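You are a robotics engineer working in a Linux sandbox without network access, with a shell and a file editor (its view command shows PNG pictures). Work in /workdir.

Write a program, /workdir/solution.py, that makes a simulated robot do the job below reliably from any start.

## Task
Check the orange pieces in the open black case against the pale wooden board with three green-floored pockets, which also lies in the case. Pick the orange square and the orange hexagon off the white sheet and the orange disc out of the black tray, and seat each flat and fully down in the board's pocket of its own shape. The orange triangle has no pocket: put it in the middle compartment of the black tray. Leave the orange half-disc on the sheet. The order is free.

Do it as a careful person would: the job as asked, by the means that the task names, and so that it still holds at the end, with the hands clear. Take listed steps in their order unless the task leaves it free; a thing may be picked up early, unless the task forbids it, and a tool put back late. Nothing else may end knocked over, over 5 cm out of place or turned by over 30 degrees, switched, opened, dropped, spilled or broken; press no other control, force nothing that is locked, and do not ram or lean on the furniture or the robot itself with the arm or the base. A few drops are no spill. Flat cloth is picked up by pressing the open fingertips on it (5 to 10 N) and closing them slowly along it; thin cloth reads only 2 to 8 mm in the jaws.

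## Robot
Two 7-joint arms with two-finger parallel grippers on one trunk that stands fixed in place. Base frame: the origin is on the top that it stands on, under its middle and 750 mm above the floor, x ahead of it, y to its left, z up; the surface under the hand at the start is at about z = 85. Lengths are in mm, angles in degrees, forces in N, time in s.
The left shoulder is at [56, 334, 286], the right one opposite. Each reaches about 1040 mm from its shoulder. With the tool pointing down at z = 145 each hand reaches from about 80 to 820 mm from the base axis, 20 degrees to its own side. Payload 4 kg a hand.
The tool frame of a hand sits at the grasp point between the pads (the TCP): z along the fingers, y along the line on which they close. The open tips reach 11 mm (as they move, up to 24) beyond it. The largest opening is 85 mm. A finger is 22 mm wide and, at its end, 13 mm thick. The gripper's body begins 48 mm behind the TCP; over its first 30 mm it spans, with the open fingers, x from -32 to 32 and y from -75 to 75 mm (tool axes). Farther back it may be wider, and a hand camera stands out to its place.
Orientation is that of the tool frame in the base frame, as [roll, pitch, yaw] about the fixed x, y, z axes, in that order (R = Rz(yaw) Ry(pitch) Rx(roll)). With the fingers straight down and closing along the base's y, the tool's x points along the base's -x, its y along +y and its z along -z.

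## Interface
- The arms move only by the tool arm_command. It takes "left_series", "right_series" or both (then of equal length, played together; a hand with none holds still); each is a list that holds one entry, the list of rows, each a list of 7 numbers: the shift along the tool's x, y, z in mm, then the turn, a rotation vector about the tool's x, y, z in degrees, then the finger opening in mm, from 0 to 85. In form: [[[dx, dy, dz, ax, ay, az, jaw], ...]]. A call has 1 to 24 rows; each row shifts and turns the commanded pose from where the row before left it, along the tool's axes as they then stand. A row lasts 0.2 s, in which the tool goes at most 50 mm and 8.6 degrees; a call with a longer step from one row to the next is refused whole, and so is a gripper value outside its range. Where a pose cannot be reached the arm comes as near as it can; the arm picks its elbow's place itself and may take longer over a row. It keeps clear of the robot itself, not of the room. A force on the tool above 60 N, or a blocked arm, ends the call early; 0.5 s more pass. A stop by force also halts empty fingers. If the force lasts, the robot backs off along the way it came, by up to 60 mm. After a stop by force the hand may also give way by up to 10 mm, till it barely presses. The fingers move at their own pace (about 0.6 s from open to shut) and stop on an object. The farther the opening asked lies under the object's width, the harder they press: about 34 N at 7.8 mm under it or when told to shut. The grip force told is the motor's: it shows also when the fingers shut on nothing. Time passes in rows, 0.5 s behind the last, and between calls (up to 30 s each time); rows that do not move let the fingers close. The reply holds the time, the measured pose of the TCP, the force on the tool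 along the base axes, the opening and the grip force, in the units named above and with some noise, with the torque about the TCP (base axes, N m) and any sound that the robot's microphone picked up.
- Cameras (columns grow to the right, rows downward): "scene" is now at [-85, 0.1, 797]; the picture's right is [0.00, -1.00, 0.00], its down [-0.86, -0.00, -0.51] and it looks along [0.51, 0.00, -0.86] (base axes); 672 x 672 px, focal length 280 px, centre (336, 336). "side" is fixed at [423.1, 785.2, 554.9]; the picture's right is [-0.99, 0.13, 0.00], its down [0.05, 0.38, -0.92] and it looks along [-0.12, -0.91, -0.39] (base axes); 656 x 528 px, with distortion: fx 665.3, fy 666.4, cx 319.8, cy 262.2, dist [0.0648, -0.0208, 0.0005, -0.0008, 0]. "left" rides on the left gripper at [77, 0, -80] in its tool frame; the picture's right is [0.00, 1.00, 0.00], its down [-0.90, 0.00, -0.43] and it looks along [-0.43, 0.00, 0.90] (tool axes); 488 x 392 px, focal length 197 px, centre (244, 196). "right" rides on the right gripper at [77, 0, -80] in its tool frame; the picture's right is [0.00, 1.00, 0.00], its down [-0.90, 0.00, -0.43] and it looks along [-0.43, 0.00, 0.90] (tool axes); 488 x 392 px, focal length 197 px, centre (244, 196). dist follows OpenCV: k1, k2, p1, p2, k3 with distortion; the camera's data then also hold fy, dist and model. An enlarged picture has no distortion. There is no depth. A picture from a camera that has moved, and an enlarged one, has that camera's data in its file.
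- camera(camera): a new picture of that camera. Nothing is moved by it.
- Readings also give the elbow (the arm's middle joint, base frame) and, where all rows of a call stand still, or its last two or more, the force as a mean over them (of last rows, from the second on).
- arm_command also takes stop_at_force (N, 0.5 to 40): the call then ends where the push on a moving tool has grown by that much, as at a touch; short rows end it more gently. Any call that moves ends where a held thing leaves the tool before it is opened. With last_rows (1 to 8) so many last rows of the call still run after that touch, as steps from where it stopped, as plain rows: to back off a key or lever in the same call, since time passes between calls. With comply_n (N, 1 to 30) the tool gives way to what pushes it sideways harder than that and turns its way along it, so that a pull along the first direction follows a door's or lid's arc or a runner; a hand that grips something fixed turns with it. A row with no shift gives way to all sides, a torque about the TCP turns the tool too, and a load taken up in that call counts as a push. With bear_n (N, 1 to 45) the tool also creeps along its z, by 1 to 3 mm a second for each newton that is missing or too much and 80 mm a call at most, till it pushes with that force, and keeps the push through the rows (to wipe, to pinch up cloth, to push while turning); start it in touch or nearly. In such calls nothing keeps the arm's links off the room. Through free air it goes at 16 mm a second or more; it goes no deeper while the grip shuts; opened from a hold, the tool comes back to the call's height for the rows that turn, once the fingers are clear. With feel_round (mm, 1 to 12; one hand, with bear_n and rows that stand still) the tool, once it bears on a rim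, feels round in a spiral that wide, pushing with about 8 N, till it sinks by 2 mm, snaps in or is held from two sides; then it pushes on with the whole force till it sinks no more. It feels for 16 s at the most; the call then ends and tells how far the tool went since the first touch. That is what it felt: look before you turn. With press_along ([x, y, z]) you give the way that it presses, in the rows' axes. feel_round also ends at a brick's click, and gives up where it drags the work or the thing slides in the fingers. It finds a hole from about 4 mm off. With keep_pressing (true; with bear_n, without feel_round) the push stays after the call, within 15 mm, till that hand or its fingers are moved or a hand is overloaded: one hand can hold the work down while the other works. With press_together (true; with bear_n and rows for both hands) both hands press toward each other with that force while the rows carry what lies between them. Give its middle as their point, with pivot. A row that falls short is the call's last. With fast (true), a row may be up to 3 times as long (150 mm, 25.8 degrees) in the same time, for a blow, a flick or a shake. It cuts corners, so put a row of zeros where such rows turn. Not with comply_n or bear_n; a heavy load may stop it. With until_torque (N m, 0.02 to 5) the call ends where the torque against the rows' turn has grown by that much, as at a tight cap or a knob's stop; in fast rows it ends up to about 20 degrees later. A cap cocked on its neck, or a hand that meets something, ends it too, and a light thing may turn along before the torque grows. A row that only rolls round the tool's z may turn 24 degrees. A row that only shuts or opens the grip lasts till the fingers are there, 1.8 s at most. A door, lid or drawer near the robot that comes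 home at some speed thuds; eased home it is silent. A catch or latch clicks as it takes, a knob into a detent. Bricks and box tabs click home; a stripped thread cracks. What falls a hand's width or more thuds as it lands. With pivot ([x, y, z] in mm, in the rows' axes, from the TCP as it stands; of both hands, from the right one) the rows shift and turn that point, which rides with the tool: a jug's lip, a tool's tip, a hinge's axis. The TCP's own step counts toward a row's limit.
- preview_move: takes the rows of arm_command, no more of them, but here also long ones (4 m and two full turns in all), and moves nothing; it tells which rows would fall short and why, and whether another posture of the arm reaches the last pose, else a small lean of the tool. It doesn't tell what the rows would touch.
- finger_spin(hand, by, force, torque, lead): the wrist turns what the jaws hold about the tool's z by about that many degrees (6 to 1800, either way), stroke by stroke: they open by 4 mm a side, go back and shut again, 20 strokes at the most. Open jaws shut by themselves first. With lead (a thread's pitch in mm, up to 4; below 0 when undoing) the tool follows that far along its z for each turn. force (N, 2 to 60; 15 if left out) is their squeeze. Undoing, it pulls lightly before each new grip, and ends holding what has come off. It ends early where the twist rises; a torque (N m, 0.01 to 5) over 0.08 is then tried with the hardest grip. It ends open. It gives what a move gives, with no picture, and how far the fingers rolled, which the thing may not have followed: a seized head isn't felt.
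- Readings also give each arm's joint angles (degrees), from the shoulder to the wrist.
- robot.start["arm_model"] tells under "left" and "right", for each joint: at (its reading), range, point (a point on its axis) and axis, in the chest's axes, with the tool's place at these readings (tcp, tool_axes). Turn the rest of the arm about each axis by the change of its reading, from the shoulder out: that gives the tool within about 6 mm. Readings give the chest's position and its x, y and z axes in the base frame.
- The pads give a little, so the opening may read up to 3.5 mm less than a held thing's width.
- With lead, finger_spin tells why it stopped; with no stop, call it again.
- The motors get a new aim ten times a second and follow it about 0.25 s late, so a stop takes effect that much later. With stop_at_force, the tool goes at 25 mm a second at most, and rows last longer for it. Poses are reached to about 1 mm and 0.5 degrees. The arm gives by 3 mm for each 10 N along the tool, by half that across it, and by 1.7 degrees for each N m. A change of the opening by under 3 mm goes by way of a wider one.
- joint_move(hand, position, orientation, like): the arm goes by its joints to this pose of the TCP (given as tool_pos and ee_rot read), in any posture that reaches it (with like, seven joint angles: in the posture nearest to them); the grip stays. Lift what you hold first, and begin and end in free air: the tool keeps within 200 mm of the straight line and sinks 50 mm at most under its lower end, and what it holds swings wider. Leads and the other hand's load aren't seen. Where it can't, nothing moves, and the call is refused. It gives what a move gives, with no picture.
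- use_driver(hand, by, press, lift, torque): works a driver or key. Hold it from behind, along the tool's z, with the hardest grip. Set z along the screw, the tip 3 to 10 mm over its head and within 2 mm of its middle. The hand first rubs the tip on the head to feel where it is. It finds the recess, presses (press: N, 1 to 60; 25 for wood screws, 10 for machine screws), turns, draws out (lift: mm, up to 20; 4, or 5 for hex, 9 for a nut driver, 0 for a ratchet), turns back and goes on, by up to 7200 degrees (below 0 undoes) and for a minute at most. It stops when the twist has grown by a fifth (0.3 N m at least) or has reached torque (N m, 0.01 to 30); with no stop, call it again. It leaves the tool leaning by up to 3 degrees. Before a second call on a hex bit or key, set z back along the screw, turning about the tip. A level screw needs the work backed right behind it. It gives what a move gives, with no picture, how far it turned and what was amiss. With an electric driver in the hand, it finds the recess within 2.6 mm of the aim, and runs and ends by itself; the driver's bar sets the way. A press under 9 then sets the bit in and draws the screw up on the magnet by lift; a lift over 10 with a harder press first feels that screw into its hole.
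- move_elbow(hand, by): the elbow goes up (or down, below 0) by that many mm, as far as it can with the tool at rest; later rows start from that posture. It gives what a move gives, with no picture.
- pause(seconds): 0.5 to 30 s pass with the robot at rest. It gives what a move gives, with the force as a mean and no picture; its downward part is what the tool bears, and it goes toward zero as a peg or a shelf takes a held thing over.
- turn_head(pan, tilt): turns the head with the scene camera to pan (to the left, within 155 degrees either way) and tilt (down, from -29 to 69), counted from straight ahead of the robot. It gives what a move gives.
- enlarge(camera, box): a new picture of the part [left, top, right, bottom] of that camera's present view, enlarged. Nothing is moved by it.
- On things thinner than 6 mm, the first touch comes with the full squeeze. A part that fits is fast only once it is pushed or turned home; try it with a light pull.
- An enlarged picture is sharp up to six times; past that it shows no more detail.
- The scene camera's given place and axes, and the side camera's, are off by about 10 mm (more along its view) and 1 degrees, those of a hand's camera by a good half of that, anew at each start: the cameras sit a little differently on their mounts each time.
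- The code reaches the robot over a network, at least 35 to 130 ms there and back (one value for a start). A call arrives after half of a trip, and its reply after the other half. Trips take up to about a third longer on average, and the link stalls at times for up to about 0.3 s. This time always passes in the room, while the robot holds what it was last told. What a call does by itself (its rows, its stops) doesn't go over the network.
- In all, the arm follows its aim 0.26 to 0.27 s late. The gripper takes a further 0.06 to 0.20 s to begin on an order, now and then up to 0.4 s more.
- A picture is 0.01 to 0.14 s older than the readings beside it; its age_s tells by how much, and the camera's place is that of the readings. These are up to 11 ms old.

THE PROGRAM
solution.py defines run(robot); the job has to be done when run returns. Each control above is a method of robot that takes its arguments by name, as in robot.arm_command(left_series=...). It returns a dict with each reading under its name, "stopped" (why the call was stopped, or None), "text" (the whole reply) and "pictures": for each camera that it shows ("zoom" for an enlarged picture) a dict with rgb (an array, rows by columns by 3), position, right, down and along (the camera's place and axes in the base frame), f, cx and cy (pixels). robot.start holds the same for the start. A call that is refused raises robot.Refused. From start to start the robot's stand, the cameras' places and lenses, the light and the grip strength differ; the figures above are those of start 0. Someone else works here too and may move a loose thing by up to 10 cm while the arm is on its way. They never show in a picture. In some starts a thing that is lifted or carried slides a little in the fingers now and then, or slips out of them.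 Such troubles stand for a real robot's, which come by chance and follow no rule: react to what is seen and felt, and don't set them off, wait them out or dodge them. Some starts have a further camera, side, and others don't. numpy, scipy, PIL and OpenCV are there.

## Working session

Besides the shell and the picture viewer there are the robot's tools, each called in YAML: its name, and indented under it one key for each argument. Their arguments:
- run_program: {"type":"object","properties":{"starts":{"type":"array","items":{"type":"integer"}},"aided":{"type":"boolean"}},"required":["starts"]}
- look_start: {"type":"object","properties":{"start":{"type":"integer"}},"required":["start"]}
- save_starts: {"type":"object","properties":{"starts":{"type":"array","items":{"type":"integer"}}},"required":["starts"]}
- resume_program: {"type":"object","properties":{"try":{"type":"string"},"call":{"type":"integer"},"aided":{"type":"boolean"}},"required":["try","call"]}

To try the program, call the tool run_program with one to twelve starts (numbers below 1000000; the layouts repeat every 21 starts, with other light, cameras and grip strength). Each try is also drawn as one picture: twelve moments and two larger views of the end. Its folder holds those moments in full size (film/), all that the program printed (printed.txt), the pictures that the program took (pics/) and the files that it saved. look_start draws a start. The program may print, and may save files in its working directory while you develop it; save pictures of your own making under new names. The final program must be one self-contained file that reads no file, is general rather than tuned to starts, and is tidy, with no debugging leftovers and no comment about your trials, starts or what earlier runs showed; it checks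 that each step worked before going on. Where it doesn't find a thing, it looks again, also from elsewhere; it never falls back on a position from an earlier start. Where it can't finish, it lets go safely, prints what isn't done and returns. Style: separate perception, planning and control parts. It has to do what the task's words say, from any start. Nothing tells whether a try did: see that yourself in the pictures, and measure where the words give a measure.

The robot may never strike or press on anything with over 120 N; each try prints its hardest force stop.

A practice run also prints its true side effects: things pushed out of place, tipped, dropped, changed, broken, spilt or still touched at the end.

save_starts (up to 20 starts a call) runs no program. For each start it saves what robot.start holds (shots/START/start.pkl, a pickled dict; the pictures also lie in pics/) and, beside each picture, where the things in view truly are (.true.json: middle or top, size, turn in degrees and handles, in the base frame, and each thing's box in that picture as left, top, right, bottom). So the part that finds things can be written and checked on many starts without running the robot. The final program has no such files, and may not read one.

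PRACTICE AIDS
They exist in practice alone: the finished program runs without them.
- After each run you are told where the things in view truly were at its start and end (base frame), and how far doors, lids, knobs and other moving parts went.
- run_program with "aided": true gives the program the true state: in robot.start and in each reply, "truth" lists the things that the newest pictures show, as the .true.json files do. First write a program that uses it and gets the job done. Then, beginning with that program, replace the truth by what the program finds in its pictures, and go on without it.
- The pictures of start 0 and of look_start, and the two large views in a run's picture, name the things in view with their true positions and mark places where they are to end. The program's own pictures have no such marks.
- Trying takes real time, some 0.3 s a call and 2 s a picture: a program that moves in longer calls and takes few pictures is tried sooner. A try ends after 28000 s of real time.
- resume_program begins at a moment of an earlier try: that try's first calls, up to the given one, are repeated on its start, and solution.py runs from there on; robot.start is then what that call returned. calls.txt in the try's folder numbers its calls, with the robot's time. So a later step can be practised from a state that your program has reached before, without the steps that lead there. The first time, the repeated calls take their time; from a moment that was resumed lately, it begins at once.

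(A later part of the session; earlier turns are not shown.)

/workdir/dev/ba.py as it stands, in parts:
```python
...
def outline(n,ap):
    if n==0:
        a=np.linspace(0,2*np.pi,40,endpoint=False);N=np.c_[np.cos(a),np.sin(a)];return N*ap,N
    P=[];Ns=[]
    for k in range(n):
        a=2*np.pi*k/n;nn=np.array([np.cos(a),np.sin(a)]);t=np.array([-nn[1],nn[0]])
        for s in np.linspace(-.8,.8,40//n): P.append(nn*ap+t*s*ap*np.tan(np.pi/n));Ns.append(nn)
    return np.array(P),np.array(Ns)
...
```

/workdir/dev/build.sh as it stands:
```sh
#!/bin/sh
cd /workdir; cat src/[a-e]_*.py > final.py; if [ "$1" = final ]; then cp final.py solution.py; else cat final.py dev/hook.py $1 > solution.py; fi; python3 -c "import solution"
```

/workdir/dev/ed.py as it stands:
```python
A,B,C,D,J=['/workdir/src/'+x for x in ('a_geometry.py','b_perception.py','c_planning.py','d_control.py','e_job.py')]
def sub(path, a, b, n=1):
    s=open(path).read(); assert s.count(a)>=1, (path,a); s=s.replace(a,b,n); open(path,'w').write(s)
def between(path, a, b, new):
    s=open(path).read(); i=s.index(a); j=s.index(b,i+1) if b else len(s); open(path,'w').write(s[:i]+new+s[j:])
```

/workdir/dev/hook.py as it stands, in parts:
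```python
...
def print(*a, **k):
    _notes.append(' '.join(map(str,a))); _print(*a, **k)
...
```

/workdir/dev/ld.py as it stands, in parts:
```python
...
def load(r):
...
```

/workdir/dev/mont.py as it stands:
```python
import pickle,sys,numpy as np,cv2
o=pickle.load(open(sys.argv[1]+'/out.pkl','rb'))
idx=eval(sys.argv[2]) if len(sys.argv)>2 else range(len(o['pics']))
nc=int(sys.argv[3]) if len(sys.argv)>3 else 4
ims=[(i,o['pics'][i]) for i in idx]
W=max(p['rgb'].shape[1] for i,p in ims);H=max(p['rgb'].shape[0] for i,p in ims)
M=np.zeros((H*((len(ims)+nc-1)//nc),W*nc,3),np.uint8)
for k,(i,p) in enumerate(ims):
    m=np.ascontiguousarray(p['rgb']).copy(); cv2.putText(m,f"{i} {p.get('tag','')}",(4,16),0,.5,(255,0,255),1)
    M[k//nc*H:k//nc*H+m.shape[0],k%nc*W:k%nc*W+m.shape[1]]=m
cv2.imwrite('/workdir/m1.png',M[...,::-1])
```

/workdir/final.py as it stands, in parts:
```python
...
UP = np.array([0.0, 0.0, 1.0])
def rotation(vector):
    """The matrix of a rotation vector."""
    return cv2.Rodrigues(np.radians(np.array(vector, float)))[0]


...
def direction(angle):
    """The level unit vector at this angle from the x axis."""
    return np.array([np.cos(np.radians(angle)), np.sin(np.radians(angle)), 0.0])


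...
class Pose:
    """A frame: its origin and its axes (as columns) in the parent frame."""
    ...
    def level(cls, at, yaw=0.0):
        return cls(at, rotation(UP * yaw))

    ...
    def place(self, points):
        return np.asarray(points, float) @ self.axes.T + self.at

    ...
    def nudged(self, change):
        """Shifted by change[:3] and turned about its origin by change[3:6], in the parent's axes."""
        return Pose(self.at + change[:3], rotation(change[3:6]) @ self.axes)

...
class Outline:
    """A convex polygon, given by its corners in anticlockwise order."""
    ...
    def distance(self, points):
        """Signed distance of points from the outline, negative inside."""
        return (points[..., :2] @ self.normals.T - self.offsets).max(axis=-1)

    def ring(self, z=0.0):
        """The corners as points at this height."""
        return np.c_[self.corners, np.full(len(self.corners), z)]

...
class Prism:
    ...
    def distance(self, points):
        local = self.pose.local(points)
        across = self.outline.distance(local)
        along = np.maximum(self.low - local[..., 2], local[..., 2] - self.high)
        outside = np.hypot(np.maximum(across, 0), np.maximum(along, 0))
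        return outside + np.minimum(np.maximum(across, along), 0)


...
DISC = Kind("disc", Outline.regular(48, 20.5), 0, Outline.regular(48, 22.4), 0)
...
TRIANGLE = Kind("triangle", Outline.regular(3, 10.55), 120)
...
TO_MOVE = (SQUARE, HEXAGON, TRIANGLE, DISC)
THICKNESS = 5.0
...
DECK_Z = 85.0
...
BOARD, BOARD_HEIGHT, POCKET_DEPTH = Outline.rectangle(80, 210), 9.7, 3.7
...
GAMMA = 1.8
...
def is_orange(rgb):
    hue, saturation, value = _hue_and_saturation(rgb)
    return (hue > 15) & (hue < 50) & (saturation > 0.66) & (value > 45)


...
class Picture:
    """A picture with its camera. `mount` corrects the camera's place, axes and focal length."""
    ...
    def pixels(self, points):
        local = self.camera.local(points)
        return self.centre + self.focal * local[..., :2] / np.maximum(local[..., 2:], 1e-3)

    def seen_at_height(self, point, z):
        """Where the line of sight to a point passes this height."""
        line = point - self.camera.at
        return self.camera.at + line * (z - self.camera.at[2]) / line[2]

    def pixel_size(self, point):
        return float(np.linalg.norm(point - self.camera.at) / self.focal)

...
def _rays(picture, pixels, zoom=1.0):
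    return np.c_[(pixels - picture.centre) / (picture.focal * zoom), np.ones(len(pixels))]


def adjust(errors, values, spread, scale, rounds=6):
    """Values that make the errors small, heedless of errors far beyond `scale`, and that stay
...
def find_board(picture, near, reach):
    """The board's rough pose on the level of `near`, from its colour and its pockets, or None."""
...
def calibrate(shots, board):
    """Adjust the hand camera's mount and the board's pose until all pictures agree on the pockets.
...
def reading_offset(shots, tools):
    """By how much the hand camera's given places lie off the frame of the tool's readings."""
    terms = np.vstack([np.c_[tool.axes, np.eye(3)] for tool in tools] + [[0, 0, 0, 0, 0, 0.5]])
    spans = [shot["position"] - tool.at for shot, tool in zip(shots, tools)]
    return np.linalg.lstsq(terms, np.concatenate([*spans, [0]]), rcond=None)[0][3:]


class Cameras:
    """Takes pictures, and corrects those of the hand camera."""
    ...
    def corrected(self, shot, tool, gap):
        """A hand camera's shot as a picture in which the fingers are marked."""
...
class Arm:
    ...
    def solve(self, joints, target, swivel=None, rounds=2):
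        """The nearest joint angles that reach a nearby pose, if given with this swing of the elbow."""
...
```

run_program:
  starts: [3,4,6,8]
  aided: true

```text
start 3: the program ran to its end; ended at 1070 s after 584 calls; force stops 0; side effects: none; picture: runs/014_start3/film.png
truly, at the start (base frame, mm): triangle piece middle [510.0, 55.0, 91.0], turned -90.0 degrees; sorting tray middle compartment top [618.0, 2.0, 88.0], turned -90.0 degrees; square piece middle [431.0, 25.0, 91.0], turned -123.0 degrees; shape board square pocket top [279.0, 90.0, 91.0], turned -90.0 degrees; disc piece middle [621.0, 69.0, 92.0], turned -90.0 degrees; shape board disc pocket top [279.0, 20.0, 91.0], turned -90.0 degrees; hexagon piece middle [399.0, -60.0, 91.0], turned -90.0 degrees; shape board hexagon pocket top [279.0, -50.0, 91.0], turned -90.0 degrees; light dimmer middle [472.0, -173.0, 377.0], turned to 0.0 degrees (shut 0.0, open 50.0); dimmer knob middle [489.0, -177.0, 377.0], turned to 180.0 degrees (shut 0.0, open 270.0); focus ring middle [450.0, 0.0, 526.0], turned to 0.0 degrees (shut -60.0, open 60.0); stop button rim middle [289.0, -146.0, 104.0], turned to -0.0 degrees (shut 0.0, open 50.0); emergency stop button middle [289.0, -146.0, 104.0], slid to -0.0 (shut 0.0, open 4.0); black thumb screw middle [428.0, -149.0, 104.0], turned to -0.0 degrees (shut 0.0, open 180.0); barrel plug middle [424.0, 272.0, 91.0], turned -93.0 degrees; black supply lead middle [440.0, 326.0, 111.0]
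truly, at the end (base frame, mm): triangle piece middle [617.0, -5.0, 92.0], turned -91.0 degrees; sorting tray middle compartment top [617.0, 1.0, 88.0], turned -93.0 degrees; square piece middle [278.0, 90.0, 94.0], turned -89.0 degrees; shape board square pocket top [277.0, 90.0, 91.0], turned -90.0 degrees; disc piece middle [275.0, 20.0, 94.0], turned -96.0 degrees; shape board disc pocket top [277.0, 20.0, 91.0], turned -90.0 degrees; hexagon piece middle [277.0, -52.0, 94.0], turned -90.0 degrees; shape board hexagon pocket top [277.0, -50.0, 91.0], turned -90.0 degrees; barrel plug middle [424.0, 272.0, 91.0], turned -93.0 degrees; ribbon cable middle [478.0, 280.0, 92.0], turned to 0.0 degrees (shut -70.0, open 70.0); black supply lead middle [440.0, 326.0, 111.0]; red supply lead middle [435.0, 327.0, 109.0]; ribbon cable middle [471.0, 336.0, 119.0], turned to 0.0 degrees (shut -70.0, open 70.0); ribbon cable middle [486.0, 326.0, 107.0], turned to -0.0 degrees (shut -70.0, open 70.0); ribbon cable middle [500.0, 371.0, 121.0], turned to 0.0 degrees (shut -70.0, open 70.0); white sheet middle [437.0, -5.0, 87.0], turned -89.0 degrees
truly, parts that move: light dimmer turns from 0 (shut) to 50 (open) degrees: 0 at the start, 0 to 0 on the way, 0 at the end; dimmer knob turns from 0 (shut) to 270 (open) degrees: 180 at the start, 180 to 180 on the way, 180 at the end; focus ring turns from -60 (shut) to 60 (open) degrees: 0 at the start, 0 to 0 on the way, 0 at the end; stop button rim turns from 0 (shut) to 50 (open) degrees: -0 at the start, -0 to -0 on the way, -0 at the end; emergency stop button slides from 0 (shut) to 4 (open) mm: -0 at the start, -0 to -0 on the way, -0 at the end; black thumb screw turns from 0 (shut) to 180 (open) degrees: -0 at the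 start, -0 to -0 on the way, -0 at the end; ribbon cable turns from -70 (shut) to 70 (open) degrees: 0 at the start, 0 to 0 on the way, 0 at the end; ribbon cable turns from -70 (shut) to 70 (open) degrees: -0 at the start, -0 to -0 on the way, -0 at the end
Looking again: STRESS drop square board 46 60.
Looking again: STRESS drop hexagon board 48 -60.
Looking again: the fingers did not get down beside the hexagon.
Looking again: STRESS drop triangle tray -15 65.
Looking again: the left arm was stopped: stopped in row 7 (left hand): the held thing left the tool; the commanded pose is now the measured one.
Looking again: the left arm was stopped: stopped in row 4 (left hand): the held thing left the tool; the commanded pose is now the measured one.
Looking again: the left arm was stopped: stopped in row 3 (left hand): the held thing left the tool; the commanded pose is now the measured one.
Looking again: the left arm was stopped: stopped in row 6 (left hand): the force on the tool changed by as much as was asked; the commanded pose now lies on the row's line, as far along as the tool got.
Looking again: the left arm was stopped: stopped in row 4 (left hand): the held thing left the tool; the commanded pose is now the measured one.
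Looking again: STRESS drop disc tray -12 66.
Looking again: the disc is not in the hand.
Done: all four pieces are in place, and the half-disc is on the sheet.
cpu 155 time 1070.3 calls 584 pics 127

start 4: the program ran to its end; ended at 515 s after 294 calls; force stops 0; side effects: none; picture: runs/014_start4/film.png
truly, at the start (base frame, mm): triangle piece middle [460.0, 105.0, 91.0], turned -90.0 degrees; sorting tray middle compartment top [568.0, 52.0, 88.0], turned -90.0 degrees; square piece middle [381.0, 75.0, 91.0], turned -123.0 degrees; shape board square pocket top [229.0, 140.0, 91.0], turned -90.0 degrees; disc piece middle [571.0, 119.0, 92.0], turned -90.0 degrees; shape board disc pocket top [229.0, 70.0, 91.0], turned -90.0 degrees; hexagon piece middle [349.0, -10.0, 91.0], turned -90.0 degrees; shape board hexagon pocket top [229.0, 0.0, 91.0], turned -90.0 degrees; dimmer knob middle [439.0, -127.0, 377.0], turned to 180.0 degrees (shut 0.0, open 270.0); light dimmer middle [422.0, -123.0, 377.0], turned to 0.0 degrees (shut 0.0, open 50.0); focus ring middle [400.0, 50.0, 526.0], turned to 0.0 degrees (shut -60.0, open 60.0); black thumb screw middle [378.0, -99.0, 104.0], turned to -0.0 degrees (shut 0.0, open 180.0); case monitor middle [708.0, 126.0, 318.0], turned to -0.0 degrees (shut 0.0, open 24.0); semicircle piece middle [437.0, 26.0, 91.0], turned 37.0 degrees; black sorting tray middle [568.0, 52.0, 101.0], turned -90.0 degrees; barrel plug middle [374.0, 322.0, 91.0], turned -93.0 degrees
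truly, at the end (base frame, mm): triangle piece middle [568.0, 47.0, 92.0], turned -90.0 degrees; sorting tray middle compartment top [568.0, 52.0, 88.0], turned -90.0 degrees; square piece middle [228.0, 140.0, 94.0], turned 91.0 degrees; shape board square pocket top [229.0, 140.0, 91.0], turned -90.0 degrees; disc piece middle [543.0, 113.0, 110.0], turned -88.0 degrees; shape board disc pocket top [229.0, 70.0, 91.0], turned -90.0 degrees; hexagon piece middle [230.0, -1.0, 94.0], turned -89.0 degrees; shape board hexagon pocket top [229.0, 0.0, 91.0], turned -90.0 degrees; barrel plug middle [374.0, 322.0, 91.0], turned -93.0 degrees; ribbon cable middle [428.0, 330.0, 92.0], turned to 0.0 degrees (shut -70.0, open 70.0); black supply lead middle [390.0, 376.0, 111.0]; red supply lead middle [385.0, 377.0, 109.0]; ribbon cable middle [421.0, 386.0, 119.0], turned to 0.0 degrees (shut -70.0, open 70.0); ribbon cable middle [436.0, 376.0, 107.0], turned to -0.0 degrees (shut -70.0, open 70.0); light dimmer middle [422.0, -123.0, 377.0], turned to 0.0 degrees (shut 0.0, open 50.0); ribbon cable middle [450.0, 421.0, 121.0], turned to 0.0 degrees (shut -70.0, open 70.0)
truly, parts that move: dimmer knob turns from 0 (shut) to 270 (open) degrees: 180 at the start, 180 to 180 on the way, 180 at the end; light dimmer turns from 0 (shut) to 50 (open) degrees: 0 at the start, 0 to 0 on the way, 0 at the end; focus ring turns from -60 (shut) to 60 (open) degrees: 0 at the start, 0 to 0 on the way, 0 at the end; black thumb screw turns from 0 (shut) to 180 (open) degrees: -0 at the start, -0 to -0 on the way, -0 at the end; case monitor turns from 0 (shut) to 24 (open) degrees: -0 at the start, -0 to -0 on the way, -0 at the end; ribbon cable turns from -70 (shut) to 70 (open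) degrees: 0 at the start, 0 to 0 on the way, 0 at the end; ribbon cable turns from -70 (shut) to 70 (open) degrees: 0 at the start, 0 to 0 on the way, 0 at the end; ribbon cable turns from -70 (shut) to 70 (open) degrees: -0 at the start, -0 to -0 on the way, -0 at the end
Looking again: STRESS drop square board 52 30.
Looking again: STRESS drop hexagon board 43 -40.
Looking again: STRESS drop triangle sheet 100 20.
Looking again: STRESS drop disc tray -33 62.
Not done: not seen in place: disc
cpu 59 time 514.6 calls 294 pics 72

start 6: the program ran to its end; ended at 426 s after 263 calls; force stops 0; side effects: none; picture: runs/014_start6/film.png
truly, at the start (base frame, mm): triangle piece middle [510.0, 55.0, 91.0], turned -90.0 degrees; sorting tray middle compartment top [618.0, 2.0, 88.0], turned -90.0 degrees; square piece middle [431.0, 25.0, 91.0], turned -123.0 degrees; shape board square pocket top [279.0, 90.0, 91.0], turned -90.0 degrees; disc piece middle [621.0, 69.0, 92.0], turned -90.0 degrees; shape board disc pocket top [279.0, 20.0, 91.0], turned -90.0 degrees; hexagon piece middle [399.0, -60.0, 91.0], turned -90.0 degrees; shape board hexagon pocket top [279.0, -50.0, 91.0], turned -90.0 degrees; light dimmer middle [472.0, -173.0, 377.0], turned to 0.0 degrees (shut 0.0, open 50.0); dimmer knob middle [489.0, -177.0, 377.0], turned to 180.0 degrees (shut 0.0, open 270.0); focus ring middle [450.0, 0.0, 526.0], turned to 0.0 degrees (shut -60.0, open 60.0); barrel plug middle [424.0, 272.0, 91.0], turned -93.0 degrees; stop button rim middle [289.0, -146.0, 104.0], turned to -0.0 degrees (shut 0.0, open 50.0); emergency stop button middle [289.0, -146.0, 104.0], slid to -0.0 (shut 0.0, open 4.0); black supply lead middle [440.0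, 326.0, 111.0]; red supply lead middle [435.0, 327.0, 109.0]
truly, at the end (base frame, mm): triangle piece middle [619.0, -2.0, 92.0], turned -59.0 degrees; sorting tray middle compartment top [617.0, 2.0, 88.0], turned -90.0 degrees; square piece middle [279.0, 91.0, 94.0], turned 0.0 degrees; shape board square pocket top [279.0, 90.0, 91.0], turned -90.0 degrees; disc piece middle [281.0, 20.0, 94.0], turned -31.0 degrees; shape board disc pocket top [279.0, 20.0, 91.0], turned -90.0 degrees; hexagon piece middle [277.0, -51.0, 94.0], turned -90.0 degrees; shape board hexagon pocket top [279.0, -50.0, 91.0], turned -90.0 degrees; barrel plug middle [424.0, 272.0, 91.0], turned -93.0 degrees; ribbon cable middle [478.0, 280.0, 92.0], turned to 0.0 degrees (shut -70.0, open 70.0); black supply lead middle [440.0, 326.0, 111.0]; red supply lead middle [435.0, 327.0, 109.0]; ribbon cable middle [471.0, 336.0, 119.0], turned to 0.0 degrees (shut -70.0, open 70.0); ribbon cable middle [486.0, 326.0, 107.0], turned to -0.0 degrees (shut -70.0, open 70.0); ribbon cable middle [500.0, 371.0, 121.0], turned to 0.0 degrees (shut -70.0, open 70.0); white sheet middle [450.0, -1.0, 87.0], turned -90.0 degrees
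truly, parts that move: light dimmer turns from 0 (shut) to 50 (open) degrees: 0 at the start, 0 to 0 on the way, 0 at the end; dimmer knob turns from 0 (shut) to 270 (open) degrees: 180 at the start, 180 to 180 on the way, 180 at the end; focus ring turns from -60 (shut) to 60 (open) degrees: 0 at the start, 0 to 0 on the way, 0 at the end; stop button rim turns from 0 (shut) to 50 (open) degrees: -0 at the start, -0 to -0 on the way, -0 at the end; emergency stop button slides from 0 (shut) to 4 (open) mm: -0 at the start, -0 to -0 on the way, -0 at the end; ribbon cable turns from -70 (shut) to 70 (open) degrees: 0 at the start, 0 to 0 on the way, 0 at the end; ribbon cable turns from -70 (shut) to 70 (open) degrees: 0 at the start, 0 to 0 on the way, 0 at the end; ribbon cable turns from -70 (shut) to 70 (open) degrees: -0 at the start, -0 to -0 on the way, -0 at the end
Looking again: STRESS drop square sheet -5 -35.
Looking again: STRESS drop hexagon board -20 -45.
Looking again: the hexagon is not where it was expected.
STRESS no aim
Done: all four pieces are in place, and the half-disc is on the sheet.
cpu 53 time 425.6 calls 263 pics 62

start 8: the program ran to its end; ended at 480 s after 294 calls; force stops 0; side effects: none; picture: runs/014_start8/film.png
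truly, at the start (base frame, mm): triangle piece middle [460.0, 55.0, 91.0], turned -90.0 degrees; sorting tray middle compartment top [568.0, 2.0, 88.0], turned -90.0 degrees; square piece middle [381.0, 25.0, 91.0], turned -123.0 degrees; shape board square pocket top [229.0, 90.0, 91.0], turned -90.0 degrees; disc piece middle [571.0, 69.0, 92.0], turned -90.0 degrees; shape board disc pocket top [229.0, 20.0, 91.0], turned -90.0 degrees; hexagon piece middle [349.0, -60.0, 91.0], turned -90.0 degrees; shape board hexagon pocket top [229.0, -50.0, 91.0], turned -90.0 degrees; dimmer knob middle [439.0, -177.0, 377.0], turned to 180.0 degrees (shut 0.0, open 270.0); light dimmer middle [422.0, -173.0, 377.0], turned to 0.0 degrees (shut 0.0, open 50.0); black thumb screw middle [378.0, -149.0, 104.0], turned to -0.0 degrees (shut 0.0, open 180.0); focus ring middle [400.0, 0.0, 526.0], turned to 0.0 degrees (shut -60.0, open 60.0); ribbon cable middle [421.0, 336.0, 119.0], turned to 0.0 degrees (shut -70.0, open 70.0); black supply lead middle [390.0, 326.0, 111.0]; black sorting tray middle [568.0, 2.0, 101.0], turned -90.0 degrees; ribbon cable middle [428.0, 280.0, 92.0], turned to 0.0 degrees (shut -70.0, open 70.0)
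truly, at the end (base frame, mm): triangle piece middle [565.0, -7.0, 92.0], turned -90.0 degrees; sorting tray middle compartment top [566.0, 0.0, 88.0], turned -90.0 degrees; square piece middle [229.0, 90.0, 94.0], turned 180.0 degrees; shape board square pocket top [229.0, 90.0, 91.0], turned -90.0 degrees; disc piece middle [230.0, 20.0, 94.0], turned -140.0 degrees; shape board disc pocket top [229.0, 20.0, 91.0], turned -90.0 degrees; hexagon piece middle [228.0, -51.0, 94.0], turned -92.0 degrees; shape board hexagon pocket top [229.0, -50.0, 91.0], turned -90.0 degrees; barrel plug middle [374.0, 272.0, 91.0], turned -93.0 degrees; ribbon cable middle [428.0, 280.0, 92.0], turned to 0.0 degrees (shut -70.0, open 70.0); black supply lead middle [390.0, 326.0, 111.0]; red supply lead middle [385.0, 327.0, 109.0]; ribbon cable middle [421.0, 336.0, 119.0], turned to 0.0 degrees (shut -70.0, open 70.0); ribbon cable middle [436.0, 326.0, 107.0], turned to -0.0 degrees (shut -70.0, open 70.0); dimmer knob middle [439.0, -177.0, 377.0], turned to 180.0 degrees (shut 0.0, open 270.0); light dimmer middle [422.0, -173.0, 377.0], turned to 0.0 degrees (shut 0.0, open 50.0)
truly, parts that move: dimmer knob turns from 0 (shut) to 270 (open) degrees: 180 at the start, 180 to 180 on the way, 180 at the end; light dimmer turns from 0 (shut) to 50 (open) degrees: 0 at the start, 0 to 0 on the way, 0 at the end; black thumb screw turns from 0 (shut) to 180 (open) degrees: -0 at the start, -0 to -0 on the way, -0 at the end; focus ring turns from -60 (shut) to 60 (open) degrees: 0 at the start, 0 to 0 on the way, 0 at the end; ribbon cable turns from -70 (shut) to 70 (open) degrees: 0 at the start, 0 to 0 on the way, 0 at the end; ribbon cable turns from -70 (shut) to 70 (open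) degrees: 0 at the start, 0 to 0 on the way, 0 at the end; ribbon cable turns from -70 (shut) to 70 (open) degrees: -0 at the start, -0 to -0 on the way, -0 at the end; ribbon cable turns from -70 (shut) to 70 (open) degrees: 0 at the start, 0 to 0 on the way, 0 at the end
Looking again: STRESS drop square board -12 60.
Looking again: STRESS drop hexagon board 5 -65.
Looking again: STRESS drop disc tray 15 88.
Looking again: STRESS drop disc board 8 8.
Done: all four pieces are in place, and the half-disc is on the sheet.
cpu 65 time 480.4 calls 294 pics 73
```

```bash
cd /workdir && for s in 3 4 6 8; do echo == $s; grep -A2 "SLIDE" runs/014_start$s/notes.txt | grep -v "^--" | cut -c1-110; done; echo; grep -v "half-disc\|square\|board \[" runs/014_start3/notes.txt | sed -n '/STRESS drop triangle/,$p' | grep -v "hexagon\|inspected\|gap\|sheet"| cut -c1-105 | head -60
```

```text
== 3
150/37  SLIDE hexagon [341.8 -35.3 122.2] 330.0 -15 [45.  0.  0.]
164/39  inspected [377.9 -41.8  96.3] 2 ['hexagon']
164/39    hexagon [337.7 -42.2  95.9] -1.03 9.42 False
243/56  SLIDE triangle [590.   67.1 116.7] 180.0 0 [-45.   0.   0.]
Looking again: the left arm was stopped: stopped in row 7 (left hand): the held thing left the tool; the comma
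266/58  board [277.1  19.5  94.6] -0.1 0.91
294/65  SLIDE hexagon [339.6 -46.4 118.6] 330.0 -15 [45.  0.  0.]
311/67  inspected [381.2 -44.4  92.8] 2 ['hexagon']
311/67    hexagon [365.4 -44.9  92.8] 0.25 0.0 False
333/73  SLIDE triangle [575.   63.9 116.7] 180.0 0 [28.2 10.3  0. ]
Looking again: the left arm was stopped: stopped in row 4 (left hand): the held thing left the tool; the comma
351/75  board [277.1  19.7  94.6] -0.13 0.82
424/95  SLIDE disc [588.7  66.  116.8] 270.0 0 [14.1  5.1  0. ]
Looking again: the left arm was stopped: stopped in row 3 (left hand): the held thing left the tool; the comma
438/97  board [277.1  19.6  94.6] -0.11 0.82
445/99  SLIDE disc [599.   68.6 116.7] 240.0 0 [9.4 3.4 0. ]
457/101 inspected [608.4  72.1  92.9] 2 ['disc']
457/101   disc [603.5  70.3  93. ] -6.36 0.0 False
477/106 SLIDE disc [603.8  70.1 116.7] 240.0 0 [9.4 3.4 0. ]
Looking again: the left arm was stopped: stopped in row 4 (left hand): the held thing left the tool; the comma
490/108 board [277.1  19.5  94.6] -0.13 0.83
526/116 SLIDE disc [604.6  68.6 116.7] 240.0 0 [7.7 6.4 0. ]
538/118 inspected [612.3  75.   92.9] 2 ['disc']
538/118   disc [611.5  70.3  93. ] -17.74 0.0 False
== 4
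== 6
== 8
212/51  SLIDE disc [581.   87.8 116.6] 240.0 0 [-16.9 -14.1   0. ]
223/53  inspected [564.1  73.7  92.8] 2 ['disc']
223/53    disc [566.8  76.2  92.9] 23.18 0.0 False

Looking again: STRESS drop triangle tray -15 65.
232/53  tray [620.7   1.4 116.9] 0.43
232/53    triangle [597.   67.1  92.9] 80.79 0.0 False
232/53    disc [623.8  68.4  92.9] 1.62 0.0 False
243/56  SLIDE triangle [590.   67.1 116.7] 180.0 0 [-45.   0.   0.]
Looking again: the left arm was stopped: stopped in row 7 (left hand): the held thing left the tool; the 
273/60  tray [602.2  -3.6 116.9] 0.77
273/60    triangle [568.4  61.5  92.9] 60.91 0.0 False
317/68     floor 87.86 87.65 [0.  0.2 1.6]
330/72     down True [-0.7  0.3  1.2] -0.55
333/73  SLIDE triangle [575.   63.9 116.7] 180.0 0 [28.2 10.3  0. ]
Looking again: the left arm was stopped: stopped in row 4 (left hand): the held thing left the tool; the 
358/77  tray [610.1  -1.1 116.9] -1.23
358/77    triangle [596.1  71.   98.6] 60.44 1.29 False
363/79    triangle [595.8  71.2  99. ] 60.69 0.96 False
384/84  GRASP triangle 270.69 0 -2 7 22.51
390/85     look triangle [595.8  71.3  99. ] 60.93 0.96 1.0
390/85     floor 93.88 93.82 [-0.8 -1.3  0.8]
397/86     look triangle [599.2  71.  128.8] 62.34 0.76 1.0
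399/87     look triangle [608.7  -1.7  97.4] 90.6 1.69 1.0
402/88     look triangle [610.1  -0.8  94.1] 90.82 1.68 1.0
402/88     down True [ 0.3  0.2 -0.8] -14.89
405/89     look triangle [609.8  -0.   92.9] 89.81 0.01 1.0
419/93  tray [610.3  -0.4 116.9] -1.23
419/93    triangle [610.   -0.9  92.9] 89.81 0.0 True
419/93    disc [588.8  65.9  94. ] -10.1 0.44 False
424/95    disc [588.7  66.   92.9] -6.35 0.0 False
424/95  SLIDE disc [588.7  66.  116.8] 270.0 0 [14.1  5.1  0. ]
Looking again: the left arm was stopped: stopped in row 3 (left hand): the held thing left the tool; the 
445/99  tray [615.1   0.7 116.9] -2.23
445/99    triangle [615.4   0.6  92.9] 88.71 0.0 True
445/99    disc [599.   68.6  92.9] -2.95 0.0 False
445/99  SLIDE disc [599.   68.6 116.7] 240.0 0 [9.4 3.4 0. ]
457/101   disc [603.5  70.3  93. ] -6.36 0.0 False
457/101 GRASP disc 267.77 0 -2 10 139.43
461/102    look disc [603.4  70.7  93. ] -23.66 0.02 0.92
Looking again: the left arm was stopped: stopped in row 6 (left hand): the force on the tool changed by a
477/106 tray [617.    1.3 116.9] -2.57
477/106   triangle [617.1   0.9  92.9] 88.22 0.0 True
477/106   disc [603.8  70.1  92.9] 13.52 0.0 False
477/106 SLIDE disc [603.8  70.1 116.7] 240.0 0 [9.4 3.4 0. ]
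Looking again: the left arm was stopped: stopped in row 4 (left hand): the held thing left the tool; the 
497/110 tray [617.    0.8 116.9] -2.57
497/110   triangle [617.    0.6  92.9] 88.33 0.0 True
497/110   disc [613.1  72.9  92.9] 7.6 0.0 False
497/110 GRASP disc 222.43 0 2 7 46.32
501/111    look disc [613.6  73.6  92.8] -3.35 0.02 1.0
501/111    floor 87.86 89.09 [-0.5  0.5 -0.2]
508/112    look disc [612.9  75.2 130. ] 1.05 0.28 1.0
Looking again: STRESS drop disc tray -12 66.
526/116 tray [616.5   0.8 116.9] -2.9
526/116   triangle [616.8   0.5  92.9] 88.13 0.0 True
526/116   disc [604.6  68.6  92.9] -4.06 0.0 False
526/116 SLIDE disc [604.6  68.6 116.7] 240.0 0 [7.7 6.4 0. ]
538/118   disc [611.5  70.3  93. ] -17.74 0.0 False
538/118 GRASP disc 267.1 10 -2 7 96.36
543/119    look disc [611.8  71.2  93. ] -29.16 0.02 0.79
543/119    floor 87.99 89.06 [-0.1  1.1  0.1]
550/120    look disc [611.9  70.4 128.7] -34.23 0.72 0.97
558/121    look disc [277.4  19.4 106.9] -28.99 0.54 0.65
```

```bash
cd /workdir && python3 - <<'E'
import pickle
for s in (3,8):
  d=pickle.load(open(f'/workdir/runs/014_start{s}/out.pkl','rb'))
  for n,l in enumerate(d['log'],1):
    if '/slide/' in l['tag'] and ('drag' in l['tag'] or 'touch_down' in l['tag'] or 'rise' in l['tag']):
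        print(s,n,l['tag'].split('/slide/')[1][:10],len(l['kw']['left_series'][0]),l['time'],l['left_tool_pos'],l['left_force'],(l['stopped'] or '')[14:60])
E
grep "inspected" -A1 runs/014_start4/notes.txt | tail -5;  grep -A8 "STRESS drop disc" runs/014_start4/notes.txt | cut -c1-100
```

```text
3 155 touch_down 7 262.6 [342.9, -36.1, 122.4] [0.0, 0.4, 1.1]  7 (left hand): the force on the tool changed 
3 156 drag/shift 16 266.4 [391.1, -37.1, 114.1] [-0.3, 0.0, 1.9] 
3 157 rise/follo 6 268.3 [390.4, -36.7, 133.7] [0.3, 0.2, -0.7] 
3 256 touch_down 7 452.7 [590.1, 67.4, 122.5] [0.1, -0.1, 1.5]  3 (left hand): the force on the tool changed 
3 257 drag/shift 16 456.5 [565.3, 69.5, 122.9] [30.0, -5.6, 2.5] 
3 258 rise/follo 7 458.5 [546.6, 65.6, 143.9] [-0.5, 0.1, -0.2]  7 (left hand): the held thing left the tool; 
3 302 touch_down 7 545.9 [340.2, -46.4, 119.0] [0.0, 0.3, -0.3]  6 (left hand): the force on the tool changed 
3 303 drag/shift 16 549.7 [385.6, -46.6, 119.0] [0.5, 0.1, 1.7] 
3 304 rise/follo 5 551.4 [385.7, -46.8, 129.9] [0.0, 0.3, -0.1] 
3 341 touch_down 7 619.5 [574.0, 64.5, 122.7] [1.3, -0.1, 1.7]  3 (left hand): the force on the tool changed 
3 342 drag/shift 11 622.3 [602.1, 74.1, 122.4] [-0.7, -0.8, 4.2] 
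3 343 rise/follo 5 623.7 [602.9, 74.3, 125.7] [-0.1, -0.2, 0.1]  4 (left hand): the held thing left the tool; 
3 429 touch_down 7 782.8 [589.3, 66.4, 118.2] [-0.5, 0.8, 1.6]  5 (left hand): the force on the tool changed 
3 430 drag/shift 6 785.2 [603.0, 71.4, 117.8] [0.1, -0.6, 2.7] 
3 431 rise/follo 5 786.4 [602.6, 71.6, 119.8] [-0.4, 0.1, -0.1]  3 (left hand): the held thing left the tool; 
3 450 touch_down 7 825.8 [599.2, 67.9, 117.9] [0.2, -0.5, -0.2]  7 (left hand): the force on the tool changed 
3 451 drag/shift 4 827.2 [609.4, 71.9, 117.9] [0.4, 0.0, 4.3] 
3 452 rise/follo 5 828.9 [609.2, 71.6, 128.5] [0.1, 0.1, -0.9] 
3 481 touch_down 7 886.1 [604.3, 69.4, 118.0] [0.1, 1.3, 0.6]  6 (left hand): the force on the tool changed 
3 482 drag/shift 4 888.0 [613.5, 72.5, 117.9] [-0.8, 0.6, 3.4] 
3 483 rise/follo 5 889.3 [613.3, 73.7, 120.2] [0.1, -0.3, 0.8]  4 (left hand): the held thing left the tool; 
3 531 touch_down 7 978.3 [604.3, 69.4, 118.0] [0.8, 1.0, 0.9]  7 (left hand): the force on the tool changed 
3 532 drag/shift 4 979.8 [611.8, 75.0, 117.9] [0.2, -0.2, 5.0] 
3 533 rise/follo 5 981.4 [612.4, 74.5, 128.0] [0.1, 0.5, -1.0] 
8 216 touch_down 7 354.4 [580.7, 87.8, 118.0] [-0.6, 0.0, -0.2]  6 (left hand): the force on the tool changed 
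8 217 drag/shift 8 356.5 [563.9, 73.9, 118.0] [1.0, 0.3, 1.8] 
8 218 rise/follo 5 358.1 [563.6, 74.2, 128.5] [0.4, 0.7, 0.0] 
154/37    hexagon [272.3  29.5  98.3] 30.98 15.95 False
--
263/63  inspected [540.  115.9  92.7] 2 []
269/66  inspected [559.5 117.4  92.7] 3 []
Not done: not seen in place: disc
Looking again: STRESS drop disc tray -33 62.
253/59  board [228.4  70.1  94.4] 0.02 0.72
256/60  sheet [399.   49.9  87.9] 0.23 1.0
259/61  tray [567.1  51.8 116.7] 0.6
259/61    triangle [567.6  51.8  92.7] 90.48 0.0 True
259/61    hexagon [229.1  -0.4  95.7] 0.61 0.0 True
259/61    square [227.9 140.3  95.7] 0.91 0.01 True
259/61    half-disc [437.1  26.3  92.6] 127.02 0.0 False
263/63  inspected [540.  115.9  92.7] 2 []
```

```bash
cd /workdir && python3 dev/mont.py runs/014_start4 "[61,62,63,64,65,66]" 3
```

```text
(no output)
```

View /workdir/m1.png

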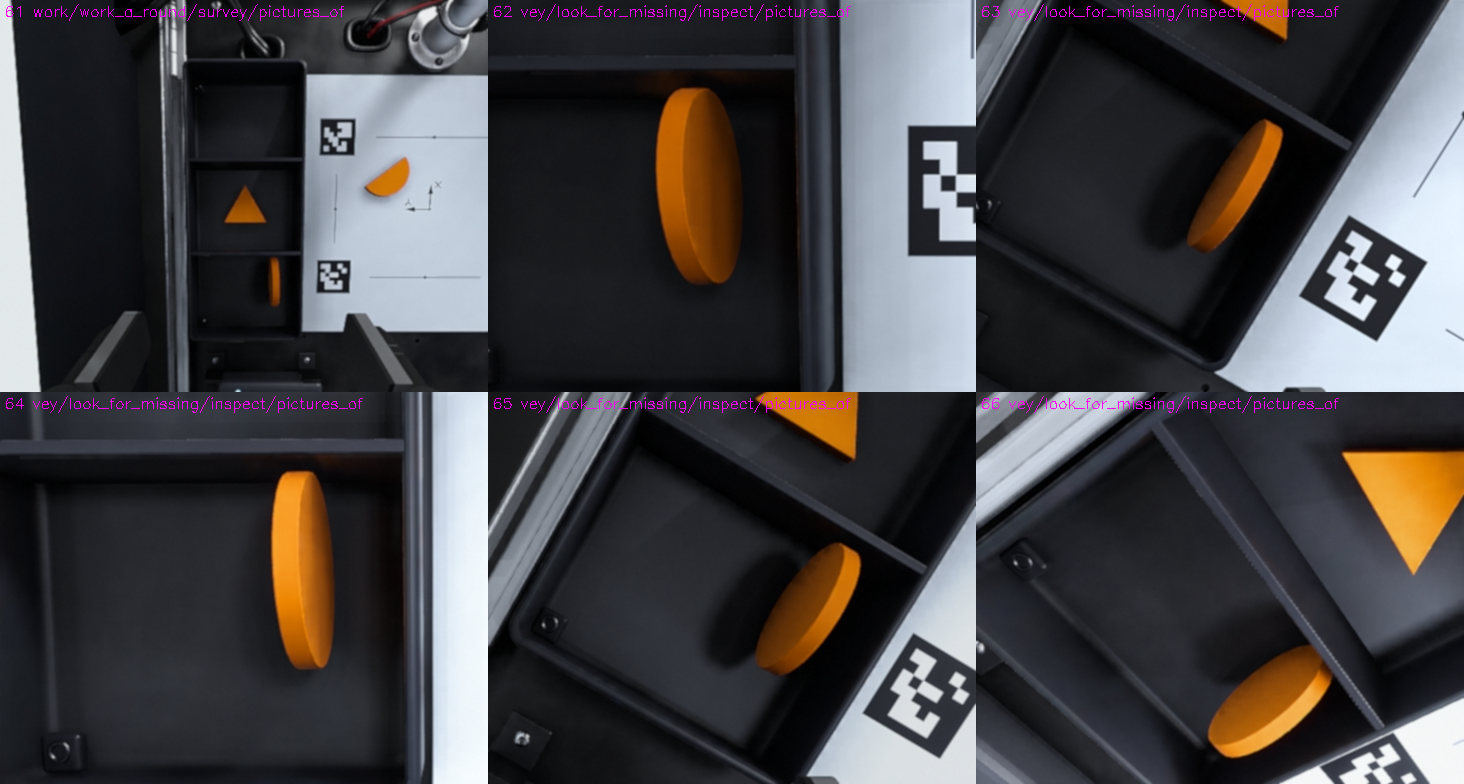

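```bash
cd /workdir && python3 - <<'E'
import sys; sys.path.insert(0,'/workdir/dev')
from ed import *
between(B,'def find_leaning_piece','def calibrate','''def _silhouette(picture, pose, kind):
    """The outline of a piece in a picture, in pixels."""
    corners = pose.place(np.r_[kind.outline.ring(), kind.outline.ring(-THICKNESS)])
    return Outline(cv2.convexHull(np.float32(picture.pixels(corners)))[:, 0])


def _patch_border(picture, near, others):
    """Pixels round the orange patch nearest to a point, but for those that belong to the other pieces."""
    orange = cv2.morphologyEx(is_orange(255 * picture.light ** (1 / GAMMA)).astype(np.uint8),
                              cv2.MORPH_OPEN, np.ones((3, 3)))
    borders = [border[:, 0] * 1.0 for border in cv2.findContours(orange, cv2.RETR_EXTERNAL, cv2.CHAIN_APPROX_NONE)[0]]
    size = picture.pixel_size(near)
    for kind, pose in others.items():
        borders = [border[_silhouette(picture, pose, kind).distance(border) * size > 1.5] for border in borders]
    borders = [border[::len(border) // 60 + 1] for border in borders if len(border) * size > 35]
    return min(borders, key=lambda border: np.linalg.norm(border.mean(axis=0) - picture.pixels(near)), default=None)


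def find_leaning_piece(pictures, kind, near, others):
    """A piece at any tilt, from its outline in two or more pictures: its pose and its support."""
    views = [(picture, _patch_border(picture, near, others)) for picture in pictures]
    views = [(picture, border) for picture, border in views if border is not None]
    if len(views) < 2:
        return Pose(near), 0.0
    lines = [picture.camera.axes @ _rays(picture, border).mean(axis=0) for picture, border in views]
    across = [np.eye(3) - np.outer(line, line) / (line @ line) for line in lines]
    middle = np.linalg.solve(sum(across), sum(a @ picture.camera.at for a, (picture, _) in zip(across, views)))

    def errors(pose):
        return np.concatenate([_silhouette(picture, pose, kind).distance(border) * picture.pixel_size(middle)
                               for picture, border in views])

    def refined(pose, scale):
        spread = np.array([6, 6, 6, 15, 15, 15])
        return pose.nudged(adjust(lambda change: errors(pose.nudged(change)), np.zeros(6), spread, scale, 3))

    poses = [Pose(middle, rotation(direction(axis) * tilt)) @ Pose.level(UP * THICKNESS / 2, turn)
             for tilt in (15, 40, 65, 88) for axis in range(0, 360, 30) for turn in np.arange(0, kind.period or 1, 30)]
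    for count, scale in (30, 4), (10, 2), (4, 0.8):
        poses = [refined(pose, scale) for pose in sorted(poses, key=lambda pose: np.abs(errors(pose)).mean())[:count]]
    support, pose = max(((float(np.mean(np.abs(errors(pose)) < 0.6)), pose) for pose in poses), key=lambda fit: fit[0])
    return (pose if pose.axes[2, 2] > 0 else pose @ Pose(-UP * THICKNESS, np.diag([1, -1, -1]))), support


''')
E
sh dev/build.sh
cat > dev/t21.py <<'E'
import sys,pickle,time,glob,re; sys.path.insert(0,'/workdir')
from final import *
np.set_printoptions(precision=1,suppress=True,linewidth=200)
def tool(p): 
    s=p['state']; return Pose(s['left_tool_pos'],Rotation.from_euler('xyz',s['left_ee_rot'],degrees=True).as_matrix())
cache={}
def load(run):
    if run not in cache:
        d=pickle.load(open(f'/workdir/runs/{run}/out.pkl','rb'))
        shots=[p for p in d['pics'] if p['tag'].endswith('calibrate_camera')]
        sc=Picture(d['pics'][0]); b=find_board(sc,sc.seen_at_height(sc.camera.place(UP),DECK_Z+BOARD_HEIGHT),400)
        m,bd,s=calibrate(shots,b); c=Cameras.__new__(Cameras); c.mount=m; c.offset=reading_offset(shots,[tool(p) for p in shots]); cache[run]=d,c
    return cache[run]
def case(run,idx,near,true,others={}):
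    d,c=load(run); ps=[c.corrected(d['pics'][i],tool(d['pics'][i]),85) for i in idx]
    tr=[t for t in d['pics'][idx[-1]]['truth'] or [] if true in t.get('name','') and 'piece' in t.get('name','')]
    print(run,idx,[t.get('middle') for t in tr])
    for k in TO_MOVE:
        t=time.time(); pose,s=find_leaning_piece(ps,k,np.array(near,float),others)
        if k.name==true or s>.5: print('    ',k.name,round(s,2),pose.place(-UP*2.5),pose.axes[:,2]*10,round(pose.tilt),round(time.time()-t,1))
if __name__=='__main__':
  case('013_start3',[47,48],(576.8,.7,93),'triangle')
  case('013_start3',[115,116],(569,1,93),'triangle')
  case('013_start6',[61,62],(607,55,93),'triangle',{DISC:Pose((588.3,49.3,121.2))})
  case('014_start4',[62,63],(540,116,93),'disc',{TRIANGLE:Pose.level((567.6,51.8,92.7),90.5)})
  case('014_start4',[64,65,66],(559,117,93),'disc',{TRIANGLE:Pose.level((567.6,51.8,92.7),90.5)})
  case('013_start4',[79,80],(280,10,96),'hexagon')
  case('014_start3',[38,39],(377,-41,96),'hexagon')
E
python3 dev/t21.py
```

```text
013_start3 [47, 48] [None]
     hexagon 0.51 [583.8  -3.7 123.2] [-9.8 -0.8  1.9] 79 0.4
     triangle 0.47 [575.3  -5.6 108.7] [ 9.  -4.3  1.2] 83 0.4
013_start3 [115, 116] [None]
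     triangle 0.42 [568.6   7.4 107.4] [8.8 4.6 0.7] 86 0.4
013_start6 [61, 62] [None]
     hexagon 0.64 [580.7  64.7  99. ] [10.   0.5  0.7] 86 0.4
     triangle 0.69 [579.3  69.7 106.7] [10.  -0.   0.5] 87 0.4
     disc 0.53 [580.5  64.6  98.4] [10.   0.3  0.8] 86 0.4
014_start4 [62, 63] [None]
     hexagon 0.79 [543.  113.6 110.3] [10.   0.3  0.1] 90 0.4
     disc 0.87 [542.9 113.2 109.4] [10.   0.3  0. ] 90 0.4
014_start4 [64, 65, 66] [None]
     hexagon 0.79 [542.9 113.8 110. ] [-10.   -0.3   0. ] 90 0.5
     disc 0.94 [542.9 113.3 109.8] [-10.   -0.3   0. ] 90 0.6
013_start4 [79, 80] [None]
     hexagon 0.96 [280.2  10.3  94.5] [ 2.7 -0.7  9.6] 16 0.4
014_start3 [38, 39] [None]
     hexagon 0.74 [337.2 -42.2  91.7] [-1.2  0.4  9.9] 7 0.4
```

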